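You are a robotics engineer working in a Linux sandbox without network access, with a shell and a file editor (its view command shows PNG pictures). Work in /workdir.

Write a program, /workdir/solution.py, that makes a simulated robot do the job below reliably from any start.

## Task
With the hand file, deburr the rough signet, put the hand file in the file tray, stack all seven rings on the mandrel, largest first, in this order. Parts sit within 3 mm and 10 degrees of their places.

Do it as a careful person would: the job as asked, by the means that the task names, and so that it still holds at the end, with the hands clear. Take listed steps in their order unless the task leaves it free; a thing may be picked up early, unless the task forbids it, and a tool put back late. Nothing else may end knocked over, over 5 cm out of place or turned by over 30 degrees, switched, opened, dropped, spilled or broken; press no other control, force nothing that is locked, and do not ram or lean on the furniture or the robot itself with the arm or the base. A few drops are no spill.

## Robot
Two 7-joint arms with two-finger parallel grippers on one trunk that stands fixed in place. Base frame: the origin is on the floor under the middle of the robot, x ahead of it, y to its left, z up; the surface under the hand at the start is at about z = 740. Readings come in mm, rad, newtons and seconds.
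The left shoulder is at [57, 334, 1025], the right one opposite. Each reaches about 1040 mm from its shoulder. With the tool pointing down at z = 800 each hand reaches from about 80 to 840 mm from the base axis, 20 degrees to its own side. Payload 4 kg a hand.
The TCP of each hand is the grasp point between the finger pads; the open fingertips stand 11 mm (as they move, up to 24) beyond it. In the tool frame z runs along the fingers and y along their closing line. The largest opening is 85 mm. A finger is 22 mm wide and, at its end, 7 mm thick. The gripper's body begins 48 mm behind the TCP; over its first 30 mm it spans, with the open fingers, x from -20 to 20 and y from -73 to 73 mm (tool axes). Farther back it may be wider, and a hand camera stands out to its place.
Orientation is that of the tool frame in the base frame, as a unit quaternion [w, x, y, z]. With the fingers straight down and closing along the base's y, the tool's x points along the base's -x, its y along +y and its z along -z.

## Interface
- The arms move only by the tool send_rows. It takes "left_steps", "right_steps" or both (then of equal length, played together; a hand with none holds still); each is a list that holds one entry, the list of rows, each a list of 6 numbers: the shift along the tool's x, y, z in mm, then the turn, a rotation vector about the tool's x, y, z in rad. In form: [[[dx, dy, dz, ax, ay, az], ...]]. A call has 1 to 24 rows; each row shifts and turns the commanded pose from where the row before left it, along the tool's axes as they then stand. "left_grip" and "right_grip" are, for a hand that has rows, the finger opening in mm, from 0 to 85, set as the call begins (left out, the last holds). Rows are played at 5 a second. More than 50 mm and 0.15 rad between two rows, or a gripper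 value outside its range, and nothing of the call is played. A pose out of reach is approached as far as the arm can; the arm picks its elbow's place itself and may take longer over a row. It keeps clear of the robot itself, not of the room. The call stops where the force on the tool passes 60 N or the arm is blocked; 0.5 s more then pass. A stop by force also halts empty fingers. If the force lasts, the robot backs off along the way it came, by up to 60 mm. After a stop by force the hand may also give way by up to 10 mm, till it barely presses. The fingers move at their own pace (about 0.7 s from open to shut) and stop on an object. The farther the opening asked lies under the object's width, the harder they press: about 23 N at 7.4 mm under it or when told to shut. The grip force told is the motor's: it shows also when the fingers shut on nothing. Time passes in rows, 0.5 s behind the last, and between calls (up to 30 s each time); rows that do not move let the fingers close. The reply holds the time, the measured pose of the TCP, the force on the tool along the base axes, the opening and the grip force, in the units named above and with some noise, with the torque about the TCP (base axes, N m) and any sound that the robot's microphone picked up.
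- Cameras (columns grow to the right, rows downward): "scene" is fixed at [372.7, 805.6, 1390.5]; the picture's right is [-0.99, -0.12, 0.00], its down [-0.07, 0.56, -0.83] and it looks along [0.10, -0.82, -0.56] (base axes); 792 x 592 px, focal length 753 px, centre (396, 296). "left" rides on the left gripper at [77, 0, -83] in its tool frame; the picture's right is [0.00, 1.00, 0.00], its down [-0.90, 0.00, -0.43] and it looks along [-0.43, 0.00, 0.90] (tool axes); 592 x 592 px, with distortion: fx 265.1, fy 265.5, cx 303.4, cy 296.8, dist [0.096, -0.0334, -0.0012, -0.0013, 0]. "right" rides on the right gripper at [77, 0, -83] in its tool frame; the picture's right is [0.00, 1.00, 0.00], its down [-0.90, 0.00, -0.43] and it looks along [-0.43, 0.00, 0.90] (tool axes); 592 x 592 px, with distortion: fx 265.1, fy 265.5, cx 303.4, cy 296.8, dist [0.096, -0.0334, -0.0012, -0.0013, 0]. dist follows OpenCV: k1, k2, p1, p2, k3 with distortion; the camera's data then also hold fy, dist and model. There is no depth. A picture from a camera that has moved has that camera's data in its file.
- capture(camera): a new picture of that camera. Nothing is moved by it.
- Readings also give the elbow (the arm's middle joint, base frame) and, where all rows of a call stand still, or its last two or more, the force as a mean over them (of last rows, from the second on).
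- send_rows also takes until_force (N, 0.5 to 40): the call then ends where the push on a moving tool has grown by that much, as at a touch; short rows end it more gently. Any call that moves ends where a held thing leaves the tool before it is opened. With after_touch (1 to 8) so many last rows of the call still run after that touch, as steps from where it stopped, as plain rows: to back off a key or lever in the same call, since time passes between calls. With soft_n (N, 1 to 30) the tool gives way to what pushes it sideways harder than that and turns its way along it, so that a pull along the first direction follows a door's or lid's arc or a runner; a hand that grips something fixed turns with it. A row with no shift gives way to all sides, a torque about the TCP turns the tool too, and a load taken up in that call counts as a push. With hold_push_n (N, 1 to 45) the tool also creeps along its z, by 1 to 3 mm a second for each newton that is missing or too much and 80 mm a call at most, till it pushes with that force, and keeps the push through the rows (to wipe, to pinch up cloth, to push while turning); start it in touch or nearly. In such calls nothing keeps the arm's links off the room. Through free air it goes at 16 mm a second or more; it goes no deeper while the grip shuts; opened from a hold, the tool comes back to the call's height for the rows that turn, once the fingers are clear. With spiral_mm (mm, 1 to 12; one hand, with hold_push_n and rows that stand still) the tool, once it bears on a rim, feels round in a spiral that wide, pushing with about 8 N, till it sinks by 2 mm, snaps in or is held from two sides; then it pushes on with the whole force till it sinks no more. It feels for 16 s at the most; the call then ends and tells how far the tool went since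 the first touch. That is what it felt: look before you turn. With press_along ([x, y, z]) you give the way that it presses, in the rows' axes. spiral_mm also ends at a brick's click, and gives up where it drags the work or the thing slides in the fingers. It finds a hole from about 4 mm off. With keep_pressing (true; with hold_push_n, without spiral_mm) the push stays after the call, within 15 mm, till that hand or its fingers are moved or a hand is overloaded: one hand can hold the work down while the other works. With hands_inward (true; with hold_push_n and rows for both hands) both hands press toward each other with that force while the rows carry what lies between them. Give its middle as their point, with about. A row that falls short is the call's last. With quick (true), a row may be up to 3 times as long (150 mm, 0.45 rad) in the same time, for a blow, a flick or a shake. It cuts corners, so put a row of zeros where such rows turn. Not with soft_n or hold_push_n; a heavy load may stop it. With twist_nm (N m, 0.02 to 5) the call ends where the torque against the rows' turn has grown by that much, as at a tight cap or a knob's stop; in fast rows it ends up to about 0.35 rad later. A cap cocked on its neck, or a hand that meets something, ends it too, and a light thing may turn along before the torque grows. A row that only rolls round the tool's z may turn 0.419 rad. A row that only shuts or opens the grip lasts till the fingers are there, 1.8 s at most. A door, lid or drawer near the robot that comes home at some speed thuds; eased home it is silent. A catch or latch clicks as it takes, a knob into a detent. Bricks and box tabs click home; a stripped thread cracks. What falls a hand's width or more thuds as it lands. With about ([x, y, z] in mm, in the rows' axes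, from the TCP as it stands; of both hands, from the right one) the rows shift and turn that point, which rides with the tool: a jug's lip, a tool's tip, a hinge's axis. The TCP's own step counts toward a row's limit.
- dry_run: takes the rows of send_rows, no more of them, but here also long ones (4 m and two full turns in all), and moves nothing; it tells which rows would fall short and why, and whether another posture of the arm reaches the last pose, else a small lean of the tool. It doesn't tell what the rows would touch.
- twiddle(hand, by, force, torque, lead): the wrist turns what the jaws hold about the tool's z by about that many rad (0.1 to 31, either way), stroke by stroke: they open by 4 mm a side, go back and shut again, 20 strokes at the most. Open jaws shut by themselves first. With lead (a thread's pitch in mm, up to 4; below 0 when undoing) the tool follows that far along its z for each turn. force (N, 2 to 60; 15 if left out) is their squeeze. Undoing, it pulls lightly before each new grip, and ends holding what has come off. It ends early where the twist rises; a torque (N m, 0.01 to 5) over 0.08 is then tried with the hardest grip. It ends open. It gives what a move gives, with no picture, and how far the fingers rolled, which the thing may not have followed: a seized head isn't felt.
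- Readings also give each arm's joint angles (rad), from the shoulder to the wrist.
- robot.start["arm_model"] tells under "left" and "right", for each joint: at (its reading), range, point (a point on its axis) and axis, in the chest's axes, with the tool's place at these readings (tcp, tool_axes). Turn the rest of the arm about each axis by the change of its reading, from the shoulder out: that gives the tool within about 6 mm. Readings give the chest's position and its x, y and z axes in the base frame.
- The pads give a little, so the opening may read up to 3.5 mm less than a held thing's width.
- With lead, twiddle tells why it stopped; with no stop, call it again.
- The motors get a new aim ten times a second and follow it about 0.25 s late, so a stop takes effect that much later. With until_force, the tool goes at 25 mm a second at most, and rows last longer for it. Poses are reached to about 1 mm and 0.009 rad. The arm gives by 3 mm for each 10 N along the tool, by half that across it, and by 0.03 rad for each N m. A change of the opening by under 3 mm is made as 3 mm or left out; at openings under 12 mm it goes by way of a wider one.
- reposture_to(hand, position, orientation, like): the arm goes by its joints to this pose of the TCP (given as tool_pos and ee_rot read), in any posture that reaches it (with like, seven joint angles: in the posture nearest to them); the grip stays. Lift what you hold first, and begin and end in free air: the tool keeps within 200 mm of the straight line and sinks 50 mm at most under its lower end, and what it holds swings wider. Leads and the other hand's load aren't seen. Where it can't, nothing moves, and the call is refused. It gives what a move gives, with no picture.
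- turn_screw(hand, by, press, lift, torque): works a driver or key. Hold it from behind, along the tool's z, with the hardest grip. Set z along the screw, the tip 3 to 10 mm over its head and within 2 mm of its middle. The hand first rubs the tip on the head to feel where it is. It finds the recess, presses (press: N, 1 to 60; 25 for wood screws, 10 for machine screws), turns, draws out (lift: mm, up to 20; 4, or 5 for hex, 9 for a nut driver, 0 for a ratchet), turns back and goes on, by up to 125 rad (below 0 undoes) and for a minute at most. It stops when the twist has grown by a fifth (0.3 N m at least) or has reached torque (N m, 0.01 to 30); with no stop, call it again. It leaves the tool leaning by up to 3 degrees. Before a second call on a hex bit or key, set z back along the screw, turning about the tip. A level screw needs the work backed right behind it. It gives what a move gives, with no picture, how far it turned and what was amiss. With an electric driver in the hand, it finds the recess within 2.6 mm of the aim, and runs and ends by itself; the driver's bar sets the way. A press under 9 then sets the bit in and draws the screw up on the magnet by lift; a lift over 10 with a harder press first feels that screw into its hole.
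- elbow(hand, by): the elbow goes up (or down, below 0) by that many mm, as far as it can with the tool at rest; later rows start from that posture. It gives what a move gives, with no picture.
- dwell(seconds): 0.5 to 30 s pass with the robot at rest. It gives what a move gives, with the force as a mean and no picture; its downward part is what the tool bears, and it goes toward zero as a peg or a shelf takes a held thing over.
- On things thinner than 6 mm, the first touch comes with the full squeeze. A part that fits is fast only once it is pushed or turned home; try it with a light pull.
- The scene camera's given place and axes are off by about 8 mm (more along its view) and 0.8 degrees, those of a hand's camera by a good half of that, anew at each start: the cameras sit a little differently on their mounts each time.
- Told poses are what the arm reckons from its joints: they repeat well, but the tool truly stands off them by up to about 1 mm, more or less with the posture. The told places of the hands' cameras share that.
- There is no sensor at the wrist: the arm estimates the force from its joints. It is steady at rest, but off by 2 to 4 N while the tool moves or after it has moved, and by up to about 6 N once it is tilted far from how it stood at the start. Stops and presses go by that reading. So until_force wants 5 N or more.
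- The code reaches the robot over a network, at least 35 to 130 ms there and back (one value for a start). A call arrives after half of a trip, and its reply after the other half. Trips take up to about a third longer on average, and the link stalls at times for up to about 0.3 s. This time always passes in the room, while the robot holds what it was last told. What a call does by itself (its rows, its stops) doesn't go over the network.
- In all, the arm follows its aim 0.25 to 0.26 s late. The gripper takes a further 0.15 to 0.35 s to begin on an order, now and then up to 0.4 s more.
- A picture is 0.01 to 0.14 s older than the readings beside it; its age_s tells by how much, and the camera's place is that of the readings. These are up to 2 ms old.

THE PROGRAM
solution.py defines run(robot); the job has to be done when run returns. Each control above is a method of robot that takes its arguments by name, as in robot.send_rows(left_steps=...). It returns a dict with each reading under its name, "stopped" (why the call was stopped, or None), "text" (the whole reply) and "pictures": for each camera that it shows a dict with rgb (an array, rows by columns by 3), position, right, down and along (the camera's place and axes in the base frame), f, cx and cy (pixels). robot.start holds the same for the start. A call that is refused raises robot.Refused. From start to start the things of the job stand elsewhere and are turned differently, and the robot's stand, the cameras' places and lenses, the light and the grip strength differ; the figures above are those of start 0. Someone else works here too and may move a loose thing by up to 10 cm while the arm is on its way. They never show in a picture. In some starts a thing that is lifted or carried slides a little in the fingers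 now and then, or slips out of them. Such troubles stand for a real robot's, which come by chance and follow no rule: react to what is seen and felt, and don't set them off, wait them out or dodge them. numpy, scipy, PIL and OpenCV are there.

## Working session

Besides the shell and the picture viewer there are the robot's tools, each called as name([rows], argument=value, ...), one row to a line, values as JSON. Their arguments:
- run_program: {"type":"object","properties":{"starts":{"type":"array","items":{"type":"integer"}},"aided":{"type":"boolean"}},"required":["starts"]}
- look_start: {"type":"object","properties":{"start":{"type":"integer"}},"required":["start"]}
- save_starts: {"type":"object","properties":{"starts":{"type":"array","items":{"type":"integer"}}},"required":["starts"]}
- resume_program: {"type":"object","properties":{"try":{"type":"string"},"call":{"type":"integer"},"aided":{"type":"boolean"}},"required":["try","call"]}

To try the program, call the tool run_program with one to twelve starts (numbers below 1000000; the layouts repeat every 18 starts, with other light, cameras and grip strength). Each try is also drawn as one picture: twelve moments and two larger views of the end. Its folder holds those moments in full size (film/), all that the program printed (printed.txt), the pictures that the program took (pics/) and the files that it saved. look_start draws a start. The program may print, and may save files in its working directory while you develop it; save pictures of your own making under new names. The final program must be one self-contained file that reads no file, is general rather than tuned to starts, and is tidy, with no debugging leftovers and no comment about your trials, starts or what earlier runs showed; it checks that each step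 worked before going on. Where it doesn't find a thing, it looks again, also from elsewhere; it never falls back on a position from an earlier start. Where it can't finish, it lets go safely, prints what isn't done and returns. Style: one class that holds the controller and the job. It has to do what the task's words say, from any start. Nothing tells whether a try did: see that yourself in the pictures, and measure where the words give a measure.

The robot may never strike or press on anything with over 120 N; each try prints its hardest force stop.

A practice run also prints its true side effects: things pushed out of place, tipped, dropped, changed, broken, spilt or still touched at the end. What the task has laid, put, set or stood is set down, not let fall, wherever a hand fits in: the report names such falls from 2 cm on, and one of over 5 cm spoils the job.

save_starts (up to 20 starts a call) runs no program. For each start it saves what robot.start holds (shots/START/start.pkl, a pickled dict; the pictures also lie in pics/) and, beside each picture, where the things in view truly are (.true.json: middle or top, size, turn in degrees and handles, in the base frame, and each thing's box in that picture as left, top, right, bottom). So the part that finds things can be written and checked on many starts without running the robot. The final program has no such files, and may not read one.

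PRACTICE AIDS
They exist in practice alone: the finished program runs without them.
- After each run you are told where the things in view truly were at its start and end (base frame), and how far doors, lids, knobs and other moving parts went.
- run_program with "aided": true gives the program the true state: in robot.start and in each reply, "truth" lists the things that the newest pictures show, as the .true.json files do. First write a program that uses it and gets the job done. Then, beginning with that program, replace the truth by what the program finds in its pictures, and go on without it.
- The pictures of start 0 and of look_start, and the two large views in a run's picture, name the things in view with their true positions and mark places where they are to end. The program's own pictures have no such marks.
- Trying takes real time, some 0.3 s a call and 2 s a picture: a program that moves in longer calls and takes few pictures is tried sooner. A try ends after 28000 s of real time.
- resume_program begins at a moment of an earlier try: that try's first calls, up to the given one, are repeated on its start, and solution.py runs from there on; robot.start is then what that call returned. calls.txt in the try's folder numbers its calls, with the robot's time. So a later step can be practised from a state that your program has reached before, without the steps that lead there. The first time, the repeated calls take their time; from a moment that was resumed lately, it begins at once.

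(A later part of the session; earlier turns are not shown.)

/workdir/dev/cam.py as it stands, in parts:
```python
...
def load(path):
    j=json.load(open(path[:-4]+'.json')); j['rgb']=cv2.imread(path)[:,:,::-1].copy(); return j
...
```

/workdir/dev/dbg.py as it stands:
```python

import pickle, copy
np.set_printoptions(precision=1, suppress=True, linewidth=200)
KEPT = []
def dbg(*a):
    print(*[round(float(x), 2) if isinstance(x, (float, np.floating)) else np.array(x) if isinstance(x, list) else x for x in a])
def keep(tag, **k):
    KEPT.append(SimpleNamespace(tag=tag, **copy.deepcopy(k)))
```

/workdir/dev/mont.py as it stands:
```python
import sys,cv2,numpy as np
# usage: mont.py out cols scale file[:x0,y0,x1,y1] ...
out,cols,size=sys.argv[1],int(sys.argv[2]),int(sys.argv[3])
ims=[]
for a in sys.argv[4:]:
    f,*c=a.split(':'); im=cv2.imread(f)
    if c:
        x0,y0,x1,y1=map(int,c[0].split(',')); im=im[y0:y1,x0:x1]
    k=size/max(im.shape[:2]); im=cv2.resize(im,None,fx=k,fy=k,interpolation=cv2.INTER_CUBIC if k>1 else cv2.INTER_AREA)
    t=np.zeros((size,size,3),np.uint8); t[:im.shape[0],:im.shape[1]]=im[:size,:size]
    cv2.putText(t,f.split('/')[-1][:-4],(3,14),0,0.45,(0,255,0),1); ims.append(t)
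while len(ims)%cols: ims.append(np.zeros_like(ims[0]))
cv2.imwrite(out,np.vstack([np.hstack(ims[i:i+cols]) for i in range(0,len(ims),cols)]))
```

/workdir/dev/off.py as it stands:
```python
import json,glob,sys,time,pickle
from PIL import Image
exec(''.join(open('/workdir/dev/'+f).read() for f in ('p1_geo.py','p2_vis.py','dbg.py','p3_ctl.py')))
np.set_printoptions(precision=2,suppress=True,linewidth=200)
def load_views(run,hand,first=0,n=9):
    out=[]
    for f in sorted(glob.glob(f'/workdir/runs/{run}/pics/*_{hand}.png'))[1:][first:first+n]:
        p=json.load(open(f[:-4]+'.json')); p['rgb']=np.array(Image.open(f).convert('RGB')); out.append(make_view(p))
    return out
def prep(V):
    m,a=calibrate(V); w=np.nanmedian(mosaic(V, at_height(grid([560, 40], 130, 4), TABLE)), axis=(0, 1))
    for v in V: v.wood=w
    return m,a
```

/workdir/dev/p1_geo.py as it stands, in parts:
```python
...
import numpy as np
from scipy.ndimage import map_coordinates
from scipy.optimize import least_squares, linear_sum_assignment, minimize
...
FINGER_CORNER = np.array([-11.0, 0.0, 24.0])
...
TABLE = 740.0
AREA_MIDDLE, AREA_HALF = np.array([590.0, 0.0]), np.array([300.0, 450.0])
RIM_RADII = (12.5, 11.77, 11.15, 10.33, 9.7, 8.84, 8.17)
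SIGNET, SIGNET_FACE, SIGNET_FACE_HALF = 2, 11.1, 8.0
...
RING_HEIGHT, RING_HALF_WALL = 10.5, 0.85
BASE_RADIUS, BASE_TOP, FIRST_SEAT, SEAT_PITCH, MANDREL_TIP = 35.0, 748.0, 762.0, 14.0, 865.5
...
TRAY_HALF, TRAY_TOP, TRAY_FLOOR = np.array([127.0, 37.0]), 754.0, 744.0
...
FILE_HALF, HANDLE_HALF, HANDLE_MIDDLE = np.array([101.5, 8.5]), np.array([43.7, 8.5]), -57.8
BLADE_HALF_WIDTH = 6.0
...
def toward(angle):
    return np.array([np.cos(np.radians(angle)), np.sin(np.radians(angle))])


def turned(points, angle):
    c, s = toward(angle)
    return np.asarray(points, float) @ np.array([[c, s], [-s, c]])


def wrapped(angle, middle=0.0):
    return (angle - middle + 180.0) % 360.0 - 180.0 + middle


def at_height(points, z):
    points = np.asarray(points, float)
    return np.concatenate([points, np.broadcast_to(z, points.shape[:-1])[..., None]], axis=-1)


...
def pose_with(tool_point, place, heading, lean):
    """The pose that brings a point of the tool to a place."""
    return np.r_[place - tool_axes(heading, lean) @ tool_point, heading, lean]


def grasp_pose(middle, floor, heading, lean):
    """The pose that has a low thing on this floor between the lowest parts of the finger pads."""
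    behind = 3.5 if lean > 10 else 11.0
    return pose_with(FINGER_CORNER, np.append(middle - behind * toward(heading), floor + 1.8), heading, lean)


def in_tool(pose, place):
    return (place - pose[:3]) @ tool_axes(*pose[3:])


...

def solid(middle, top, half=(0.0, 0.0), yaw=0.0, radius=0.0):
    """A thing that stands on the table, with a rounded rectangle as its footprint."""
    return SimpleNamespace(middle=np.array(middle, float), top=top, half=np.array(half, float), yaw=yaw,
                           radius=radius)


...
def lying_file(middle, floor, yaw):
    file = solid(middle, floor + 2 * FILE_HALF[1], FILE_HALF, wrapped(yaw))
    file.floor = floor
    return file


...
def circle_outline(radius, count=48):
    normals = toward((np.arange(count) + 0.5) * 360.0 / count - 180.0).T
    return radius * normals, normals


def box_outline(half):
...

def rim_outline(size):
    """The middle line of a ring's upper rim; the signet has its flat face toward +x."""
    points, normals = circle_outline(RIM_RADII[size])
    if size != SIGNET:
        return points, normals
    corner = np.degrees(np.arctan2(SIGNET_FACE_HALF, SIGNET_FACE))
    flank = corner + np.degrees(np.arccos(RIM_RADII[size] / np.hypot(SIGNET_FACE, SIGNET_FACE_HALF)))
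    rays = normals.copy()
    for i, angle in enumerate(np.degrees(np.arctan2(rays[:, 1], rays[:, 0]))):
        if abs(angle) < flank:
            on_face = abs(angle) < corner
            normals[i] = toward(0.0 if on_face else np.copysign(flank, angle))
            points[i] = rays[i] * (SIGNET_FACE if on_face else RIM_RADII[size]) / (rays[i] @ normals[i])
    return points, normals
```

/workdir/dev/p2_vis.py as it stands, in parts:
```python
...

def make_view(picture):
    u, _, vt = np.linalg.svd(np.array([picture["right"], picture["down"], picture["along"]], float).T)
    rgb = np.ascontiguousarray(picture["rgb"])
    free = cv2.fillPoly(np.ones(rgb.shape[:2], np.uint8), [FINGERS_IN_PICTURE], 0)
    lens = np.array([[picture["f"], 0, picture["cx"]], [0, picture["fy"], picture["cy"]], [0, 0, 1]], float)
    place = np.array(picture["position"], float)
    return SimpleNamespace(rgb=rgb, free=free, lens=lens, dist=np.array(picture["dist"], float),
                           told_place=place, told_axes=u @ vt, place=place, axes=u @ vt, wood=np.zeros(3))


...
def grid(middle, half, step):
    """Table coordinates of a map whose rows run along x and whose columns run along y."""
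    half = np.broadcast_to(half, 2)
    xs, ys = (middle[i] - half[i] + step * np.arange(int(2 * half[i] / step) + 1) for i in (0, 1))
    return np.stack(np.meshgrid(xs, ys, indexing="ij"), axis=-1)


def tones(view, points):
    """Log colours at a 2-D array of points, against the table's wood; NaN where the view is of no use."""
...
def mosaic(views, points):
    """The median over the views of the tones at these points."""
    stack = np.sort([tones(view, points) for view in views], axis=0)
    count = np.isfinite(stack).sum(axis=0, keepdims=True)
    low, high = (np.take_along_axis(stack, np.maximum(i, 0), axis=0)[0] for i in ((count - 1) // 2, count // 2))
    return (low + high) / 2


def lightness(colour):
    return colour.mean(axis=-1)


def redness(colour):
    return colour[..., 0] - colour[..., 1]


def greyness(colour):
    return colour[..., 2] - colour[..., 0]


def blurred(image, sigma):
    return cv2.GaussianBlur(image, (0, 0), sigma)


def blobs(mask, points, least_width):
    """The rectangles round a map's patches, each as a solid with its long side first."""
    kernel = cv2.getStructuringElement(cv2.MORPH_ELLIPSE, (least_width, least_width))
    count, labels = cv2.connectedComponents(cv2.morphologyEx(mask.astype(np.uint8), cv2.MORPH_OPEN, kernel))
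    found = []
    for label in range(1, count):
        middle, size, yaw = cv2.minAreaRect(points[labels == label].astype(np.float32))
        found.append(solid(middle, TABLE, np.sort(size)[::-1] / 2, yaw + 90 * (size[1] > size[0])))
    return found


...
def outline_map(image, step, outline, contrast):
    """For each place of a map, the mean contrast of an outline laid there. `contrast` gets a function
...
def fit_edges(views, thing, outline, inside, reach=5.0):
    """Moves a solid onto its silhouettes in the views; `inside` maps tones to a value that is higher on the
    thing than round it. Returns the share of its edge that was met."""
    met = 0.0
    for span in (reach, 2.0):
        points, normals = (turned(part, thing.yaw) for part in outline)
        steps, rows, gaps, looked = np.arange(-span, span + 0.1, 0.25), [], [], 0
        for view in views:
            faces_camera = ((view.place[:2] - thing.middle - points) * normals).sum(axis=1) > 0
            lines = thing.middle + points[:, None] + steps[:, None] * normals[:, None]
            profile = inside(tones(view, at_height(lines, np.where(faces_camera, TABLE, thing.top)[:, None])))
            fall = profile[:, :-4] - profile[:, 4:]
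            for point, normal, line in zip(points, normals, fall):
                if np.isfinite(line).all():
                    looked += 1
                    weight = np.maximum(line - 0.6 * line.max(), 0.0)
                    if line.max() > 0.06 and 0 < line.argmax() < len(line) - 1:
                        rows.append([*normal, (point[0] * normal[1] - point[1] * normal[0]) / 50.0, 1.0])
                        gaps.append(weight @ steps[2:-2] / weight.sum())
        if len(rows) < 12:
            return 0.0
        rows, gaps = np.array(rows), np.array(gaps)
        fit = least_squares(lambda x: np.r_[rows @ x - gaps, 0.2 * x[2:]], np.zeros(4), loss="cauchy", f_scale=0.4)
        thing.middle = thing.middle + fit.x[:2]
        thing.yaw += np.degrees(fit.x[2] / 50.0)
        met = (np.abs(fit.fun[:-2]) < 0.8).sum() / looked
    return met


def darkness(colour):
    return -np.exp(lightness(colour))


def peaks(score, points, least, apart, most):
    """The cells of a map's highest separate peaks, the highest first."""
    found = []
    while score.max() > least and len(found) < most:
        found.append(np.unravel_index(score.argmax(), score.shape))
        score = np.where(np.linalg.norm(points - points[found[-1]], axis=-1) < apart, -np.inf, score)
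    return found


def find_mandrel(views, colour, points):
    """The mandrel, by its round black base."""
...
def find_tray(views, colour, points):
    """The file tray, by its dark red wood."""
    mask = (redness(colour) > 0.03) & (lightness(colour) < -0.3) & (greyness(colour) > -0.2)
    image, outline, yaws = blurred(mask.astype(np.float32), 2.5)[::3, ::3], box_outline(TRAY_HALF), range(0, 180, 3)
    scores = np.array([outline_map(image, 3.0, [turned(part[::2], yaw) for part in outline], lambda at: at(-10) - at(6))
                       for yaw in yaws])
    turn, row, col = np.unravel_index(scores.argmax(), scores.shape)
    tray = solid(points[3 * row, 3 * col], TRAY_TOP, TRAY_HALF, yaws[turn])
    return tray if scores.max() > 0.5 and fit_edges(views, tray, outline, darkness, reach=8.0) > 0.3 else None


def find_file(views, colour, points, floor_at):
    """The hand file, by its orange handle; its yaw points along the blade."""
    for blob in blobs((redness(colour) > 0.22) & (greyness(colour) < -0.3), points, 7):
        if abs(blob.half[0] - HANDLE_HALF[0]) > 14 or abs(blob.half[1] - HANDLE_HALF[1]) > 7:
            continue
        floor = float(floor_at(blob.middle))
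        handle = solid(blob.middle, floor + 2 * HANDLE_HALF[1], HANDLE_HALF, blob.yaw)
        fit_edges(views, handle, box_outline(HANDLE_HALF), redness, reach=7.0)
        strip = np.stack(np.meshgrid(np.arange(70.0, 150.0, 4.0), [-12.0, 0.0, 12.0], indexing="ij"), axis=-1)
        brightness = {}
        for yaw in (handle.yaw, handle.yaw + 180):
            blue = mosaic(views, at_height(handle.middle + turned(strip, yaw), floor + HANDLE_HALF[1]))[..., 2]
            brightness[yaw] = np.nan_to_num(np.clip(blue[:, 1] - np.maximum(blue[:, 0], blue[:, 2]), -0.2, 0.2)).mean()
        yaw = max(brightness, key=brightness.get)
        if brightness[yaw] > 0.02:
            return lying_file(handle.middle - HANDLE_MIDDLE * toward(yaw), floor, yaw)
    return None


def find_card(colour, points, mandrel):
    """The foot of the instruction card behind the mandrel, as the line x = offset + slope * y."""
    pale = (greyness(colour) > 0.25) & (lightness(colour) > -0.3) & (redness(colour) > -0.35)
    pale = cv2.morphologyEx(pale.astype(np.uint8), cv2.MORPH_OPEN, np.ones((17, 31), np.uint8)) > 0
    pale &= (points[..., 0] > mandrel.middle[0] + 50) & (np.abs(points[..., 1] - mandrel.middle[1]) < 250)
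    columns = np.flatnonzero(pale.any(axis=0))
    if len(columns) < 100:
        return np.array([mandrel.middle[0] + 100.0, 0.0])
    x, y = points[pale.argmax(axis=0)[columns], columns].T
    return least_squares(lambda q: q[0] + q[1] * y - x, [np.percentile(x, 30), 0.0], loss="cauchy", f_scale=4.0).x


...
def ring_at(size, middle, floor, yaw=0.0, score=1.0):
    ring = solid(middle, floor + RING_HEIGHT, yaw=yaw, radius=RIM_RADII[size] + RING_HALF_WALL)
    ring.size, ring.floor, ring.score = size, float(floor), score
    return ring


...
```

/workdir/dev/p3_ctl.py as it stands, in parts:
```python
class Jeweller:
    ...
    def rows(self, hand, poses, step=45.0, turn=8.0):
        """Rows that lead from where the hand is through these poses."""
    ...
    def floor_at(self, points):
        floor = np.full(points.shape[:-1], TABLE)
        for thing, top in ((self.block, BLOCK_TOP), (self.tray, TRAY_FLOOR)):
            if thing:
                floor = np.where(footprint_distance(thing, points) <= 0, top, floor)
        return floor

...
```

View /tmp/a.png

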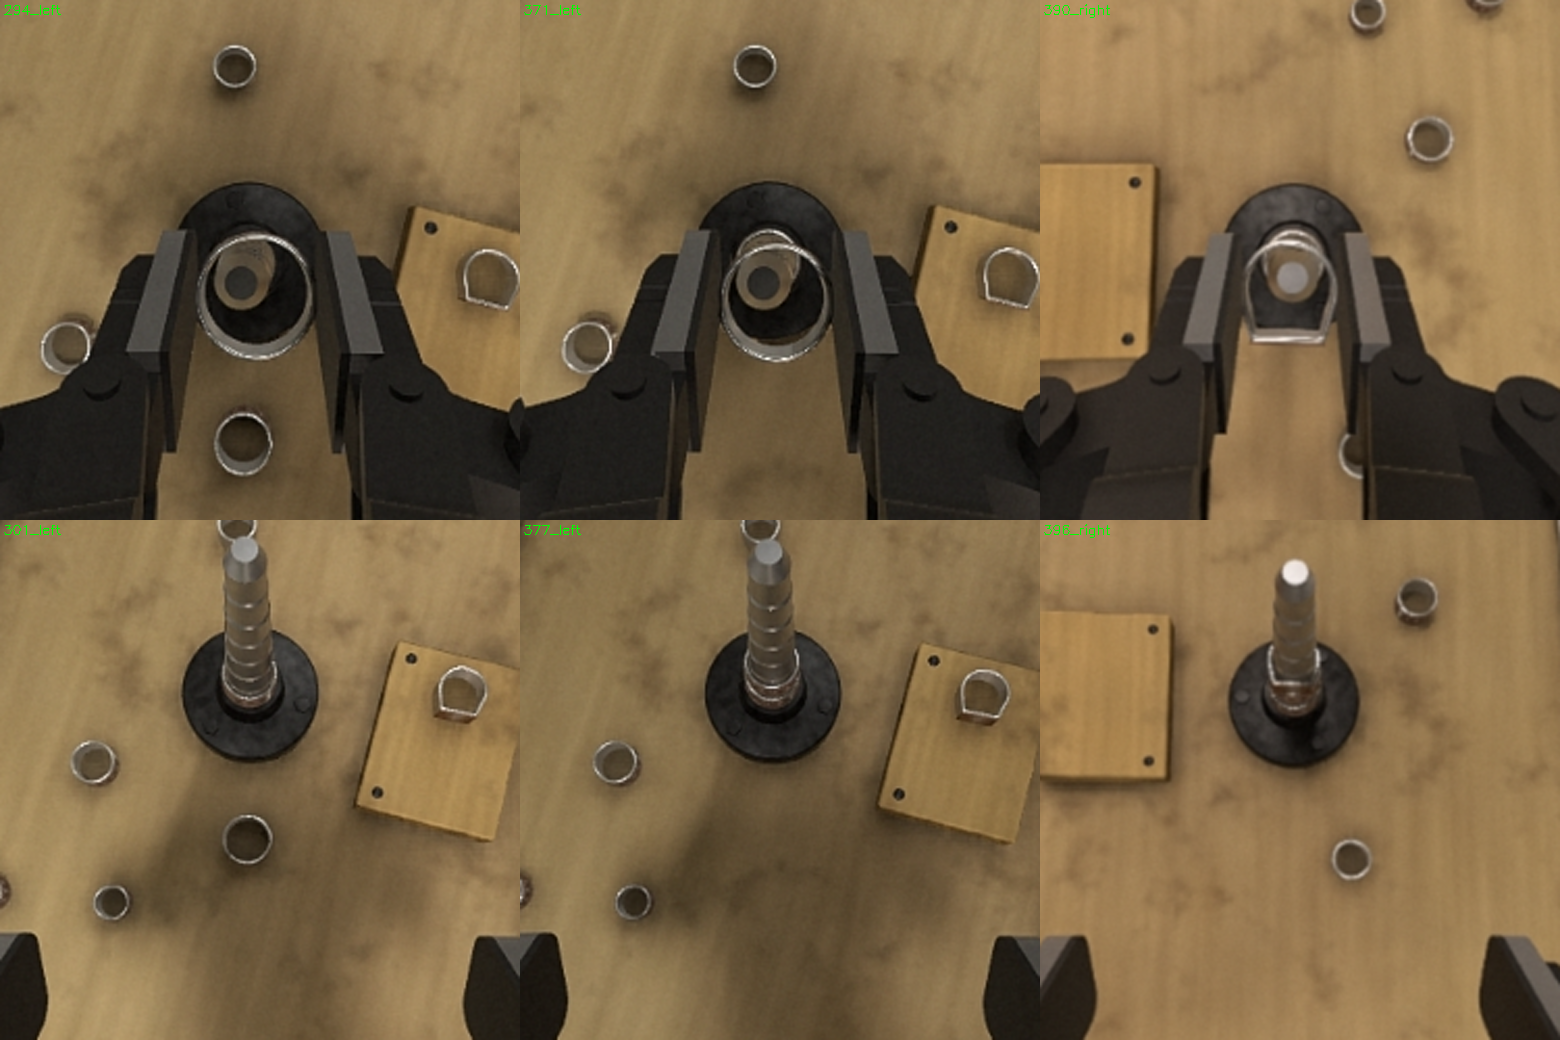

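```bash
cd /workdir; cp -r dev /tmp/dev_bak1; python - <<'E'
def rep(a,b):
    global s
    assert s.count(a)>=1,a
    s=s.replace(a,b)
def between(a,b): return s[s.index(a):s.index(b)]
p='dev/p1_geo.py'; s=open(p).read()
rep(between("def grasp_pose","def in_tool"),'''def grasp_pose(middle, floor, heading, lean, behind=None):
    """The pose that has a low thing on this floor between the lowest parts of the finger pads."""
    behind = behind or (3.5 if lean > 10 else 11.0)
    return pose_with(FINGER_CORNER, np.append(middle - behind * toward(heading), floor + 1.8), heading, lean)


''')
rep('''    return SimpleNamespace(middle=np.array(middle, float), top=top, half=np.array(half, float), yaw=yaw,
                           radius=radius)''','''    return SimpleNamespace(middle=np.array(middle, float), floor=floor, top=top, half=np.array(half, float),
                           yaw=yaw, radius=radius)''')
rep("yaw=0.0, radius=0.0):","yaw=0.0, radius=0.0, floor=TABLE):")
rep('''    file = solid(middle, floor + 2 * FILE_HALF[1], FILE_HALF, wrapped(yaw))
    file.floor = floor
    return file
''','''    return solid(middle, floor + 2 * FILE_HALF[1], FILE_HALF, wrapped(yaw), floor=floor)
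''')
rep("def rim_outline(",'''def file_outline():
    sides = [(x, FILE_HALF[1]) for x in range(-92, -33, 6)] + [(x, BLADE_HALF_WIDTH) for x in range(14, 98, 6)]
    ends = [((end * FILE_HALF[0], y), (end, 0)) for end, half in ((-1, 2), (1, 4)) for y in np.linspace(-half, half, 6)]
    points, normals = zip(*[((x, sign * y), (0, sign)) for x, y in sides for sign in (-1, 1)], *ends)
    return np.array(points, float), np.array(normals, float)


def rim_outline(''')
open(p,'w').write(s)

p='dev/p2_vis.py'; s=open(p).read()
rep("def make_view(picture):","def make_view(picture, offset=0.0):")
rep('place = np.array(picture["position"], float)','place = np.array(picture["position"], float) + offset')
rep("np.where(faces_camera, TABLE, thing.top)","np.where(faces_camera, thing.floor, thing.top)")
rep("lambda x: np.r_[rows @ x - gaps, 0.2 * x[2:]], np.zeros(4), loss=\"cauchy\", f_scale=0.4)","lambda x: np.r_[rows @ x - gaps, 0.2 * x[2], x[3]], np.zeros(4), loss=\"cauchy\",\n                            f_scale=0.4)")
rep(between("def find_file(","def find_card("),'''def fit_file(views, file, reach=7.0):
    """The file that lies near this one, by the outline of its orange handle and grey blade, and how well it fits."""
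    axis = solid(file.middle, file.floor + FILE_HALF[1], yaw=file.yaw, floor=file.floor + FILE_HALF[1])
    share = fit_edges(views, axis, file_outline(), lambda colour: np.maximum(redness(colour), greyness(colour)), reach)
    return lying_file(axis.middle, file.floor, axis.yaw), share


def find_file(views, colour, points, floor_at):
    """The hand file; its yaw points along the blade."""
    fits = [fit_file(views, lying_file(blob.middle - HANDLE_MIDDLE * toward(yaw), float(floor_at(blob.middle)), yaw))
            for blob in blobs((redness(colour) > 0.22) & (greyness(colour) < -0.3), points, 7)
            if (np.abs(blob.half - HANDLE_HALF) < [14, 7]).all() for yaw in (blob.yaw, blob.yaw + 180)]
    file, share = max(fits, key=lambda fit: fit[1], default=(None, 0.0))
    return file if share > 0.45 else None


''')
rep('''    ring = solid(middle, floor + RING_HEIGHT, yaw=yaw, radius=RIM_RADII[size] + RING_HALF_WALL)
    ring.size, ring.floor, ring.score = size, float(floor), score''','''    ring = solid(middle, floor + RING_HEIGHT, yaw=yaw, radius=RIM_RADII[size] + RING_HALF_WALL, floor=float(floor))
    ring.size, ring.score = size, score''')
s+='''

def rim_profile(view, signet):
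    """The brightness of the signet's rim along its back, for each 2 degrees from -40 to 40."""
    rays = toward(signet.yaw + 180 + np.arange(-40.0, 41.0, 2.0)).T
    points = signet.middle + rays[:, None] * (RIM_RADII[SIGNET] + np.arange(-2.5, 2.6, 0.25))[:, None]
    return tones(view, at_height(points, signet.top))[..., 2].max(axis=1)
'''
open(p,'w').write(s)
E
cat > /tmp/q.py <<'E'
exec(open('/workdir/dev/off.py').read())
K=pickle.load(open('/workdir/runs/027_start4/kept.pkl','rb'))
for k in K:
    if k.tag=='file':
        f,sh=fit_file([k.view],k.file); print('relook',f.middle,f.yaw,sh)
    if k.tag=='stow':
        for vs in (k.views,k.views[:1],k.views[1:]):
            pts=grid(k.tray.middle,180.,1.0); col=mosaic(vs,at_height(pts,748.)); t=time.time()
            f=find_file(vs,col,pts,lambda p:744.); tr=find_tray(vs,col,pts); print('stow',f and (f.middle,f.yaw,fit_file(vs,f)[1],fit_file(vs,lying_file(f.middle+2*HANDLE_MIDDLE*toward(f.yaw),744,f.yaw+180))[1]),tr and (tr.middle,tr.yaw),time.time()-t)
    if k.tag=='hand':
        b=solid(k.mandrel.middle,BASE_TOP); sh=fit_edges([k.view],b,circle_outline(35),darkness); print('base',b.middle,sh)
    if k.tag=='burr': print((rim_profile(k.view,k.signet)*10).round().astype(int))
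D=pickle.load(open('/tmp/D.pkl','rb')); points=grid(AREA_MIDDLE,AREA_HALF,1.0)
for n,(V,T) in D.items():
    col=mosaic(V,at_height(points,748.)); F=find_file(V,col,points,lambda p:TABLE); tf=[t for t in T if t['name']=='hand file'][0]
    print(n,F and (np.r_[turned(F.middle-tf['centre'][:2],-F.yaw),wrapped(F.yaw-tf['yaw'])],fit_file(V,F)[1],fit_file(V,lying_file(F.middle+2*HANDLE_MIDDLE*toward(F.yaw),740,F.yaw+180))[1]))
E
python /tmp/q.py
```

```text
relook [ 482.7  -176.31] -6.900523498455044 0.85
[ 3  4  7  6  5  5  5  6  6  7  8  8  7  5  6  4  0 -2 -2 -1  0  0 -2 -1  4  7  8  6  3  2  2  2  1  2  1  1  1  2  2  4  1]
[ 6  5  6  8  7  7  6  7  7  7  8  7  8 10  8  7  5  1 -2 -2 -1 -2  2  6  7  7  5  4  6  7  5  4  4  3  2  3  3  3  4  3  1]
[ 8  7  9  7  6  5  6  7  7  8  9  8  9  9 10 10  7  4  5  5  6  8  7  7  9  9  8  6  5  6  6  5  5  5  5  5  5  5  4  4  2]
[ 7  7  8  7  7  5  6  6  6  7  8  8  8  9 10  9  8  7  7  7  7  7  7  6  7  9  9  8  6  6  6  5  5  5  4  3  5  4  3  2  2]
[ 8  7  7  5  6  6  5  7  7  7  8  7  8  8  9 10  9  7  6  5  5  6  6  8  9  9  7  5  5  5  5  4  4  3  3  4  3  0  0  2  2]
stow (array([373.85,  19.12]), np.float64(93.36107339658957), np.float64(0.6666666666666666), np.float64(0.125)) None 0.09218287467956543
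stow (array([375.09,  14.44]), np.float64(94.2256100979481), np.float64(0.75), 0.0) (array([374.51,  33.55]), np.float64(93.95572106456034)) 0.08160614967346191
stow (array([374.48,  18.99]), np.float64(94.03456782729279), np.float64(0.8148148148148148), 0.0) (array([374.41,  33.63]), np.float64(93.95094360392535)) 0.07808375358581543
base [587.18 -40.58] 0.4791666666666667
base [586.95 -40.49] 0.6041666666666666
base [583.8  -40.15] 0.5416666666666666
start1 (array([-0.23,  0.66, -0.41]), np.float64(0.5457627118644067), np.float64(0.14355628058727568))
start12 (array([-1.59,  0.7 , -0.22]), np.float64(0.5849387040280211), np.float64(0.1342155009451796))
start0 (array([-0.81,  0.38, -0.35]), np.float64(0.6103896103896104), np.float64(0.14855072463768115))
start11 (array([ 0.14,  0.12, -0.1 ]), np.float64(0.5759717314487632), np.float64(0.2616279069767442))
start16 (array([-1.93, -0.84, -0.61]), np.float64(0.5298196948682385), np.float64(0.14826021180030258))
start17 (array([-0.87,  1.29,  0.23]), np.float64(0.6116941529235382), np.float64(0.14967741935483872))
start2 (array([-0.52, -0.15, -0.64]), np.float64(0.5565693430656934), np.float64(0.1001788908765653))
start3 (array([-0.81,  0.83,  0.24]), np.float64(0.5037406483790524), np.float64(0.13019390581717452))
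start6 (array([-1.36, -1.24,  0.05]), np.float64(0.5784313725490197), np.float64(0.22529069767441862))
start9 (array([-1.96, -0.37,  0.  ]), np.float64(0.6563342318059299), np.float64(0.26884422110552764))
```

```bash
cd /workdir; R=runs/027_start4; python dev/mont.py /tmp/a.png 2 700 $R/pics/280_right.png $R/pics/282_right.png
```

```text
(no output)
```

View /tmp/a.png

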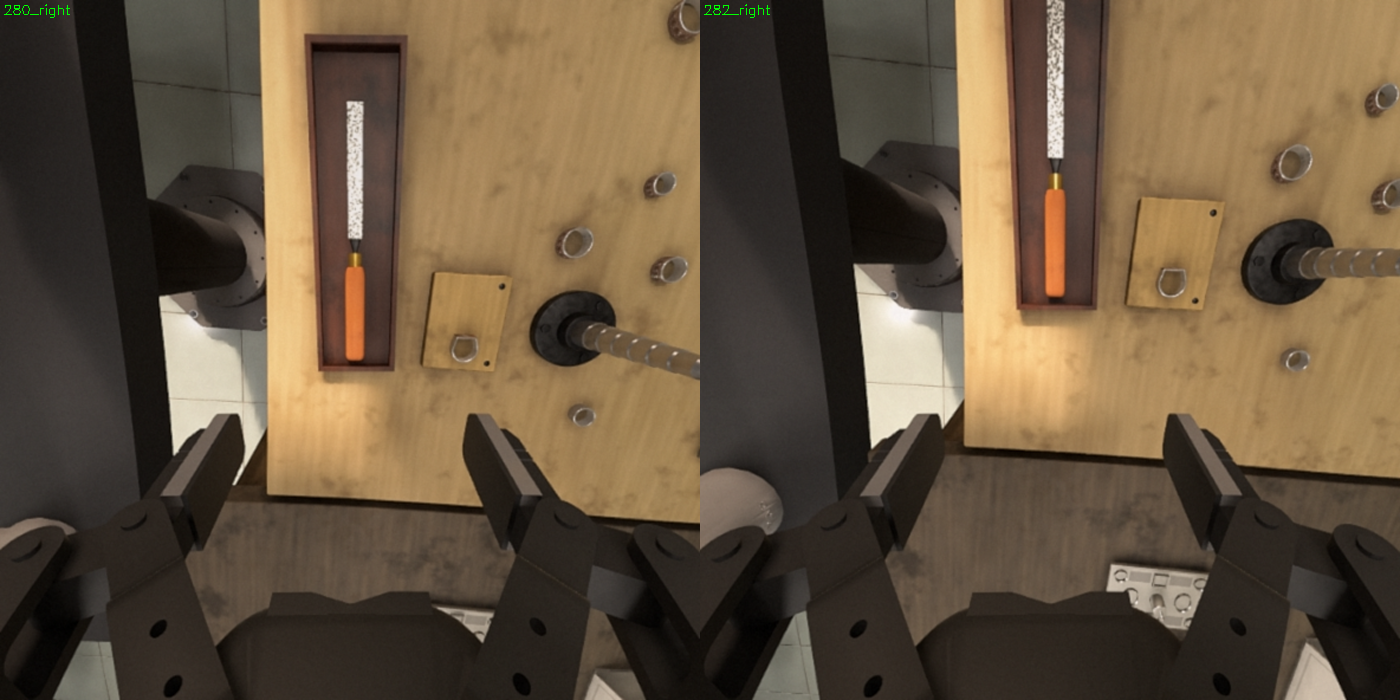

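```bash
cd /workdir; cat > /tmp/q.py <<'E'
exec(open('/workdir/dev/off.py').read())
K=pickle.load(open('/workdir/runs/027_start4/kept.pkl','rb'))
k=[k for k in K if k.tag=='stow'][0]
pts=grid(k.tray.middle,180.,1.0); ims=[]
for vs in (k.views,k.views[:1],k.views[1:]):
    col=mosaic(vs,at_height(pts,748.))
    print([(b.middle,b.half,b.yaw) for b in blobs((redness(col) > 0.22) & (greyness(col) < -0.3), pts, 7)])
    mask = (redness(col) > 0.03) & (lightness(col) < -0.3) & (greyness(col) > -0.2)
    ims.append(np.hstack([np.clip(np.nan_to_num(redness(col))*200+128,0,255),np.clip(np.nan_to_num(greyness(col))*200+128,0,255),np.clip(np.nan_to_num(lightness(col))*100+128,0,255),mask*255])[90:270])
    t=tones(vs[0],at_height(np.array([374.5,21])+turned(np.stack([np.r_[-112:-92,92:112],np.zeros(40)],-1)[None],94),752.5))[0]
    print((redness(t)*100).round(),'\n',(greyness(t)*100).round())
cv2.imwrite('/tmp/a.png',np.vstack(ims).astype(np.uint8))
E
python /tmp/q.py
```

```text
[(array([377.87, -38.87]), array([45.67, 10.01]), 93.81407499313354)]
[ 18.  17.  22.  39.  61.  57.  59.  64.  48.  36.  36.  36.  35.  36.  36.  35.  35.  35.  37.  35. -17. -16. -18. -17. -17. -17. -17. -17. -18. -17. -14.  -2.  -1.   1.   0.   2.   2.   2.   4.
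   1.] 
 [   2.    3.   -6.  -43.  -74.  -54.  -66. -103.  -71.  -49.  -49.  -51.  -55.  -57.  -58.  -58.  -58.  -57.  -56.  -55.   50.   49.   53.   52.   52.   53.   51.   52.   54.   54.   48.   28.   29.
   29.   28.   27.   25.   27.   25.   26.]
[(array([378.12, -41.51]), array([47.41, 10.19]), 94.08561658859253)]
[ 18.  17.  22.  39.  61.  57.  59.  64.  48.  36.  36.  36.  35.  36.  36.  35.  35.  35.  37.  35. -17. -16. -18. -17. -17. -17. -17. -17. -18. -17. -14.  -2.  -1.   1.   0.   2.   2.   2.   4.
   1.] 
 [   2.    3.   -6.  -43.  -74.  -54.  -66. -103.  -71.  -49.  -49.  -51.  -55.  -57.  -58.  -58.  -58.  -57.  -56.  -55.   50.   49.   53.   52.   52.   53.   51.   52.   54.   54.   48.   28.   29.
   29.   28.   27.   25.   27.   25.   26.]
[(array([377.8, -37.6]), array([45.38,  9.98]), 93.57633447647095)]
[ 18.  18.  21.  27.  22.  13.  11.  11.  36.  46.  37.  35.  36.  36.  37.  36.  35.  35.  36.  36. -12. -11. -13. -13. -13. -14. -15. -13. -15.  nan  nan  nan  nan  nan  nan  nan  nan  nan  nan
  nan] 
 [  2.   3.  -5. -16. -13.   8.  13.   9. -34. -75. -51. -49. -53. -56. -57. -57. -57. -58. -58. -58.  42.  38.  45.  44.  42.  44.  44.  42.  47.  nan  nan  nan  nan  nan  nan  nan  nan  nan  nan
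  nan]
```

View /tmp/a.png

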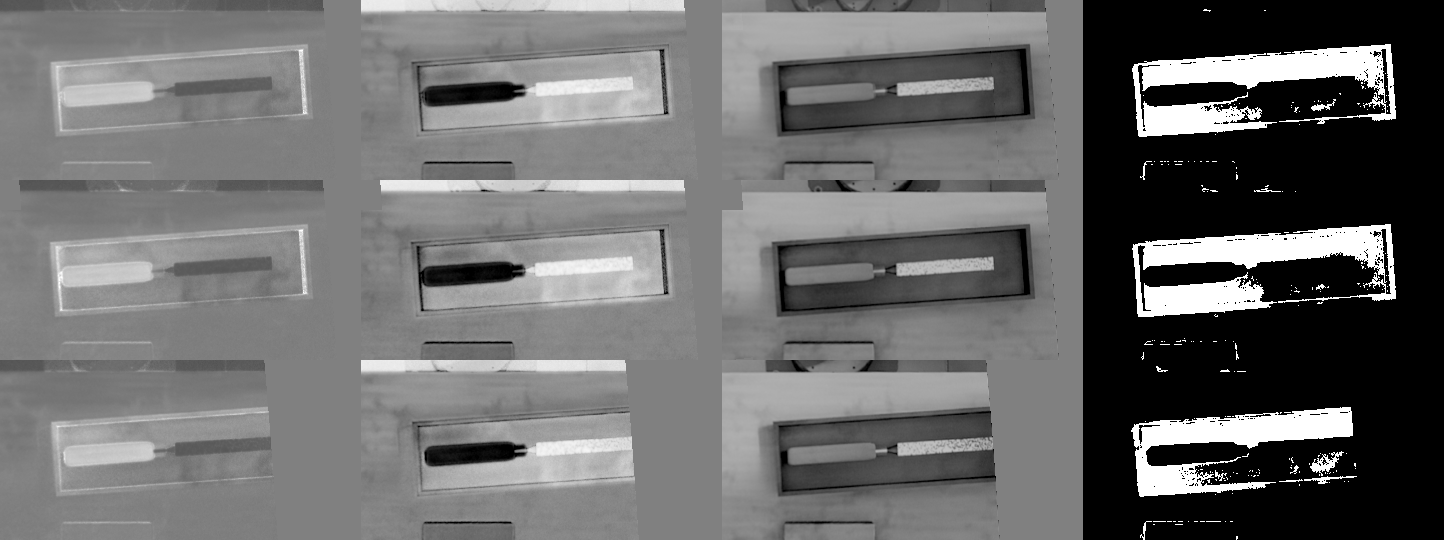

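```bash
cd /workdir; python - <<'E'
def rep(a,b):
    global s
    assert s.count(a)>=1,a
    s=s.replace(a,b)
p='dev/p2_vis.py'; s=open(p).read()
rep("mask = (redness(colour) > 0.03) & (lightness(colour) < -0.3) & (greyness(colour) > -0.2)","mask = (redness(colour) > -0.06) & (lightness(colour) < -0.35)")
rep("file_outline(), lambda colour: np.maximum(redness(colour), greyness(colour)), reach)","file_outline(), file_tone, reach)")
rep("def fit_file(",'''def file_tone(colour):
    return np.maximum(redness(colour), greyness(colour)) * np.clip((lightness(colour) + 2.0) / 0.8, 0.0, 1.0)


def fit_file(''')
rep("(redness(colour) > 0.22) & (greyness(colour) < -0.3), points, 7)","(redness(colour) > 0.22) & (greyness(colour) < -0.3) & (lightness(colour) > -1.5), points, 7)")
rep("return file if share > 0.45","return file if share > 0.35")
open(p,'w').write(s)
E
cat > /tmp/q.py <<'E'
exec(open('/workdir/dev/off.py').read())
K=pickle.load(open('/workdir/runs/027_start4/kept.pkl','rb'))
for k in K:
    if k.tag=='file':
        f,sh=fit_file([k.view],k.file); print('relook',f.middle,f.yaw,sh)
    if k.tag=='stow':
        for vs in (k.views,k.views[:1],k.views[1:]):
            pts=grid(k.tray.middle,180.,1.0); col=mosaic(vs,at_height(pts,748.)); t=time.time()
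            f=find_file(vs,col,pts,lambda p:744.); tr=find_tray(vs,col,pts); print('stow',f and (f.middle,f.yaw,fit_file(vs,f)[1]),tr and (tr.middle,tr.yaw),time.time()-t)
D=pickle.load(open('/tmp/D.pkl','rb')); points=grid(AREA_MIDDLE,AREA_HALF,1.0)
for n,(V,T) in D.items():
    col=mosaic(V,at_height(points,748.)); F=find_file(V,col,points,lambda p:TABLE); tf=[t for t in T if t['name']=='hand file'][0]
    Tr=find_tray(V,col,points);tt=[t for t in T if t['name']=='file tray'][0]
    print(n,F and (np.r_[turned(F.middle-tf['centre'][:2],-F.yaw),wrapped(F.yaw-tf['yaw'])],fit_file(V,F)[1]),Tr and np.r_[Tr.middle-tt['centre'][:2],wrapped(2*(Tr.yaw-tt['yaw']))/2])
E
python /tmp/q.py
```

```text
relook [ 482.7  -176.31] -6.900523498455044 0.85
stow (array([373.76,  19.81]), np.float64(93.31685387138009), np.float64(0.7105263157894737)) None 0.0823218822479248
stow (array([374.83,  18.33]), np.float64(94.23176798455017), np.float64(0.7333333333333333)) None 0.07466554641723633
stow (array([373.7 ,  19.77]), np.float64(93.25996107405786), np.float64(0.7592592592592593)) None 0.07538914680480957
start1 (array([-0.07,  0.67, -0.42]), np.float64(0.559322033898305)) [0.63 0.08 0.05]
start12 (array([-1.62,  0.69, -0.22]), np.float64(0.5726795096322241)) [-0.64  0.5  -0.66]
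start0 (array([-0.8 ,  0.39, -0.36]), np.float64(0.6038961038961039)) [0.26 0.29 0.1 ]
start11 (array([ 0.44,  0.08, -0.11]), np.float64(0.5830388692579506)) [-0.76  0.62  0.65]
start16 (array([-1.95, -0.83, -0.62]), np.float64(0.5304709141274239)) [-0.17 -1.78 -0.45]
start17 (array([-0.93,  1.16,  0.36]), np.float64(0.6071964017991005)) [0.61 0.15 0.13]
start2 (array([-0.44, -0.1 , -0.71]), np.float64(0.5529197080291971)) [-0.07  0.88  0.39]
start3 (array([-0.8 ,  0.82,  0.25]), np.float64(0.516209476309227)) [-0.16 -0.28  0.39]
start6 (array([-1.08, -1.25,  0.06]), np.float64(0.5896805896805897)) [-0.32  1.11  0.49]
start9 (array([-1.96, -0.37, -0.01]), np.float64(0.6644204851752021)) [ 1.19 -0.26 -0.05]
```

```bash
cd /workdir; cat > /tmp/q.py <<'E'
exec(open('/workdir/dev/off.py').read())
K=pickle.load(open('/workdir/runs/027_start4/kept.pkl','rb'))
k=[k for k in K if k.tag=='stow'][0]
points=grid(k.tray.middle,180.,1.0); print(k.tray)
for views in (k.views,k.views[:1],k.views[1:]):
    colour=mosaic(views,at_height(points,748.))
    mask = (redness(colour) > -0.06) & (lightness(colour) < -0.35)
    image, outline, yaws = blurred(mask.astype(np.float32), 2.5)[::3, ::3], box_outline(TRAY_HALF), range(0, 180, 3)
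    scores = np.array([outline_map(image, 3.0, [turned(part[::2], yaw) for part in outline], lambda at: at(-10) - at(6)) for yaw in yaws])
    turn, row, col = np.unravel_index(scores.argmax(), scores.shape)
    tray = solid(points[3 * row, 3 * col], TRAY_TOP, TRAY_HALF, yaws[turn]); print(scores.max(),tray.middle,tray.yaw,fit_edges(views, tray, outline, darkness, reach=8.0),tray.middle,tray.yaw)
E
python /tmp/q.py
```

```text
namespace(middle=array([374.55,  33.41]), top=754.0, half=array([127.,  37.]), yaw=np.float64(93.94027158062079), radius=0.0)
0.9213427 [374.55  33.41] 93 0.0 [372.42  35.89] 93.91015444693966
0.91169906 [374.55  33.41] 93 0.2717391304347826 [373.85  33.66] 94.04958666414522
0.72929305 [374.55  33.41] 93 0.0 [372.44  35.93] 93.81017719468691
```

```bash
cd /workdir; cat > /tmp/q.py <<'E'
exec(open('/workdir/dev/off.py').read())
K=pickle.load(open('/workdir/runs/027_start4/kept.pkl','rb'))
k=[k for k in K if k.tag=='stow'][0]
thing=solid(k.tray.middle,TRAY_TOP,TRAY_HALF,94.)
points, normals = (turned(part, thing.yaw) for part in box_outline(TRAY_HALF)); steps=np.arange(-8,8.1,1.0)
for view in k.views[:1]:
    faces_camera = ((view.place[:2] - thing.middle - points) * normals).sum(axis=1) > 0
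    lines = thing.middle + points[:, None] + steps[:, None] * normals[:, None]
    profile = darkness(tones(view, at_height(lines, np.where(faces_camera, thing.floor, thing.top)[:, None])))
    for i in range(0,len(points),7): print(normals[i],faces_camera[i],(-100*profile[i]).round())
E
python /tmp/q.py
```

```text
[ 0.07 -1.  ] False [50. 50. 49. 51. 53. 53. 53. 62. 81. 92. 95. 95. 96. 97. 97. 97. 97.]
[ 0.07 -1.  ] False [ 32.  31.  42.  60.  69.  70.  69.  72.  82.  89.  94.  97.  98.  96.  98. 100. 101.]
[-0.07  1.  ] False [11. 13. 14. 25. 47. 58. 57. 55. 66. 85. 85. 86. 86. 88. 88. 90. 91.]
[-0.07  1.  ] False [14. 13. 14. 28. 46. 56. 56. 53. 66. 87. 87. 90. 90. 91. 91. 92. 94.]
[1.   0.07] False [47. 46. 30. 31. 47. 55. 55. 58. 69. 81. 81. 82. 82. 84. 85. 85. 85.]
[1.   0.07] False [48. 43. 33. 29. 49. 58. 56. 57. 67. 73. 75. 75. 74. 77. 81. 83. 86.]
[1.   0.07] False [58. 54. 40. 32. 53. 62. 61. 63. 75. 83. 83. 83. 85. 86. 87. 88. 91.]
[1.   0.07] False [61. 58. 42. 34. 55. 65. 64. 63. 71. 80. 81. 79. 80. 81. 82. 83. 85.]
[1.   0.07] False [40. 39. 26. 28. 51. 61. 60. 59. 69. 78. 80. 80. 78. 80. 80. 81. 84.]
[-1.   -0.07] False [ 50.  49.  42.  38.  55.  68.  68.  75. 101. 126. 131. 132. 132. 131. 135. 136. 139.]
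[-1.   -0.07] False [ 54.  54.  40.  40.  60.  71.  70.  75.  96. 117. 122. 122. 125. 127. 131. 133. 135.]
[-1.   -0.07] False [ 57.  54.  40.  46.  67.  76.  73.  75. 101. 125. 130. 130. 132. 132. 132. 134. 138.]
[-1.   -0.07] False [ 51.  50.  40.  41.  55.  64.  60.  60.  94. 114. 112. 114. 117. 119. 122. 126. 129.]
[-1.   -0.07] False [ 46.  45.  45.  46.  54.  60.  58.  58.  89. 118. 117. 120. 123. 122. 121. 122. 120.]
```

```bash
cd /workdir; python - <<'E'
def rep(a,b):
    global s
    assert s.count(a)>=1,a
    s=s.replace(a,b)
def between(a,b): return s[s.index(a):s.index(b)]
p='dev/p2_vis.py'; s=open(p).read()
rep(between("                    weight = np.maximum(line - 0.6","        if len(rows) < 12"),'''                    runs, count = label(line > max(0.4 * line.max(), 0.05))
                    weight = (line - 0.3 * line.max()) * (runs == count)
                    if count and not weight[-1]:
                        rows.append([*normal, (point[0] * normal[1] - point[1] * normal[0]) / 50.0, 1.0])
                        gaps.append(weight @ steps[2:-2] / weight.sum())
''')
rep('''    """Moves a solid onto its silhouettes in the views; `inside` maps tones to a value that is higher on the
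    thing than round it. Returns the share of its edge that was met."""''','''    """Moves a solid onto its outermost edges in the views; `inside` maps tones to a value that is higher on
    the thing than round it. Returns the share of its outline that was met."""''')
rep("for label in range(1, count):\n        middle, size, yaw = cv2.minAreaRect(points[labels == label]","for patch in range(1, count):\n        middle, size, yaw = cv2.minAreaRect(points[labels == patch]")
rep('''        fit = least_squares(lambda x: np.r_[rows @ x - gaps, 0.2 * x[2], x[3]], np.zeros(4), loss="cauchy",
                            f_scale=0.4)
''','''        fit = least_squares(lambda x: np.r_[rows @ x - gaps, 0.2 * x[2], 2 * x[3]], np.zeros(4), loss="cauchy",
                            f_scale=span / 5)
''')
open(p,'w').write(s)
p='dev/p1_geo.py'; s=open(p).read()
rep("import map_coordinates","import label, map_coordinates, maximum_filter1d")
open(p,'w').write(s)
E
cat > /tmp/q.py <<'E'
exec(open('/workdir/dev/off.py').read())
K=pickle.load(open('/workdir/runs/027_start4/kept.pkl','rb'))
for k in K:
    if k.tag=='file':
        f,sh=fit_file([k.view],k.file); print('relook',f.middle,f.yaw,sh)
    if k.tag=='hand':
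        b=solid(k.mandrel.middle,BASE_TOP); sh=fit_edges([k.view],b,circle_outline(35),darkness); print('base',b.middle,sh)
    if k.tag=='stow':
        for vs in (k.views,k.views[:1],k.views[1:]):
            pts=grid(k.tray.middle,180.,1.0); col=mosaic(vs,at_height(pts,748.)); t=time.time()
            f=find_file(vs,col,pts,lambda p:744.); tr=find_tray(vs,col,pts); print('stow',f and (f.middle,f.yaw,fit_file(vs,f)[1]),tr and (tr.middle,tr.yaw),time.time()-t)
D=pickle.load(open('/tmp/D.pkl','rb')); points=grid(AREA_MIDDLE,AREA_HALF,1.0)
for n,(V,T) in D.items():
    col=mosaic(V,at_height(points,748.)); F=find_file(V,col,points,lambda p:TABLE); tf=[t for t in T if t['name']=='hand file'][0]
    Tr=find_tray(V,col,points);tt=[t for t in T if t['name']=='file tray'][0]; M=find_mandrel(V,col,points)
    print(n,F and (np.r_[turned(F.middle-tf['centre'][:2],-F.yaw),wrapped(F.yaw-tf['yaw'])],fit_file(V,F)[1].round(2)),Tr and (np.r_[Tr.middle-tt['centre'][:2],wrapped(2*(Tr.yaw-tt['yaw']))/2],fit_edges(V,Tr,box_outline(TRAY_HALF),darkness).round(2)),M.middle,fit_edges(V,M,circle_outline(35),darkness).round(2))
E
python /tmp/q.py
```

```text
relook [ 482.06 -176.13] -6.977027134134346 0.5333333333333333
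stow None (array([374.46,  33.71]), np.float64(93.95721862868955)) 0.08601689338684082
stow None (array([374.51,  33.68]), np.float64(93.96815361955719)) 0.07764768600463867
stow (array([374.27,  14.84]), np.float64(93.57050914428532), np.float64(0.3333333333333333)) (array([374.11,  38.14]), np.float64(93.94722168510933)) 0.0824747085571289
base [584.78 -40.24] 0.25
base [585.91 -40.01] 0.22916666666666666
base [583.8 -40.9] 0.0Traceback (most recent call last):
  File "/tmp/q.py", line 16, in <module>
    print(n,F and (np.r_[turned(F.middle-tf['centre'][:2],-F.yaw),wrapped(F.yaw-tf['yaw'])],fit_file(V,F)[1].round(2)),Tr and (np.r_[Tr.middle-tt['centre'][:2],wrapped(2*(Tr.yaw-tt['yaw']))/2],fit_edges(V,Tr,box_outline(TRAY_HALF),darkness).round(2)),M.middle,fit_edges(V,M,circle_outline(35),darkness).round(2))
                                                                                                                                                                                                                                                           ^^^^^^^^
AttributeError: 'NoneType' object has no attribute 'middle'
```

```bash
cd /workdir; python - <<'E'
def rep(a,b):
    global s
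    assert s.count(a)>=1,a
    s=s.replace(a,b)
def between(a,b): return s[s.index(a):s.index(b)]
p='dev/p2_vis.py'; s=open(p).read()
rep('''                    runs, count = label(line > max(0.4 * line.max(), 0.05))
                    weight = (line - 0.3 * line.max()) * (runs == count)
                    if count and not weight[-1]:
''','''                    weight = np.maximum(line - 0.6 * line.max(), 0.0) * (np.abs(steps[2:-2] - steps[2 + line.argmax()]) < 1.3)
                    if line.max() > 0.06 and 0 < line.argmax() < len(line) - 1:
''')
rep('''onto its outermost edges in the views; `inside` maps tones to a value that is higher on
    the thing than''','''onto its silhouettes in the views; `inside` maps tones to a value that is higher on the
    thing than''')
rep("tray, outline, darkness, reach=8.0)","tray, outline, dimness, reach=8.0)")
rep("def peaks(",'''def dimness(colour):
    """How much darker than at their outer end these lines of tones are, up to a limit."""
    return np.minimum(lightness(colour[:, -1:]) - lightness(colour), 0.3)


def peaks(''')
rep("f_scale=span / 5","f_scale=span / 6")
open(p,'w').write(s)
p='dev/p1_geo.py'; s=open(p).read()
rep("import label, map_coordinates","import map_coordinates")
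open(p,'w').write(s)
E
sed -i 's/box_outline(TRAY_HALF),darkness/box_outline(TRAY_HALF),dimness/' /tmp/q.py; python /tmp/q.py
```

```text
relook [ 482.7 -176.3] -6.885274449209646 0.8666666666666667
stow (array([374.3 ,  19.87]), np.float64(93.84652283275437), np.float64(0.5877192982456141)) (array([374.3 ,  33.69]), np.float64(93.94849316389353)) 0.0861823558807373
stow (array([374.08,  25.55]), np.float64(93.9600181383895), np.float64(0.5333333333333333)) (array([374.33,  33.68]), np.float64(93.96206221314411)) 0.07769012451171875
stow (array([374.16,  19.78]), np.float64(93.72217652272849), np.float64(0.7037037037037037)) (array([374.27,  33.59]), np.float64(93.93853368638754)) 0.08051466941833496
base [587.1  -40.42] 0.375
base [586.94 -40.46] 0.5833333333333334
base [583.8  -40.44] 0.4583333333333333
start1 (array([-0.01,  0.65, -0.38]), np.float64(0.54)) (array([ 0.72, -0.02,  0.03]), np.float64(0.92)) [585.69 -39.88] 0.75
start12 (array([-1.6 ,  0.7 , -0.22]), np.float64(0.56)) (array([-0.54,  0.61, -0.66]), np.float64(0.75)) [584.19 -39.44] 0.65
start0 (array([-0.88,  0.34, -0.31]), np.float64(0.57)) (array([0.16, 0.25, 0.11]), np.float64(0.91)) [585.07  60.16] 0.8
start11 (array([ 0.62,  0.05, -0.14]), np.float64(0.53)) (array([-0.47,  0.6 ,  0.55]), np.float64(0.94)) [ 635.38 -139.71] 0.85
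start16 (array([-2.02, -0.88, -0.58]), np.float64(0.54)) (array([-0.04, -1.71, -0.45]), np.float64(0.8)) [585.14 -41.7 ] 0.68
start17 (array([-0.91,  1.16,  0.38]), np.float64(0.58)) (array([0.63, 0.15, 0.18]), np.float64(0.92)) [635.86 -89.98] 0.67
start2 (array([-0.47, -0.05, -0.7 ]), np.float64(0.54)) (array([0.31, 0.68, 0.08]), np.float64(0.95)) [585.01 -89.44] 0.81
start3 (array([-0.92,  0.82,  0.24]), np.float64(0.49)) (array([-0.25, -0.32,  0.4 ]), np.float64(0.92)) [684.94 -40.27] 0.84
start6 (array([-0.98, -1.22,  0.05]), np.float64(0.57)) (array([-0.65,  0.31,  0.41]), np.float64(0.72)) [583.83 -40.72] 0.5
start9 (array([-2.  , -0.39,  0.01]), np.float64(0.64)) (array([ 1.2 , -0.24, -0.05]), np.float64(0.95)) [686.44  59.89] 0.7
```

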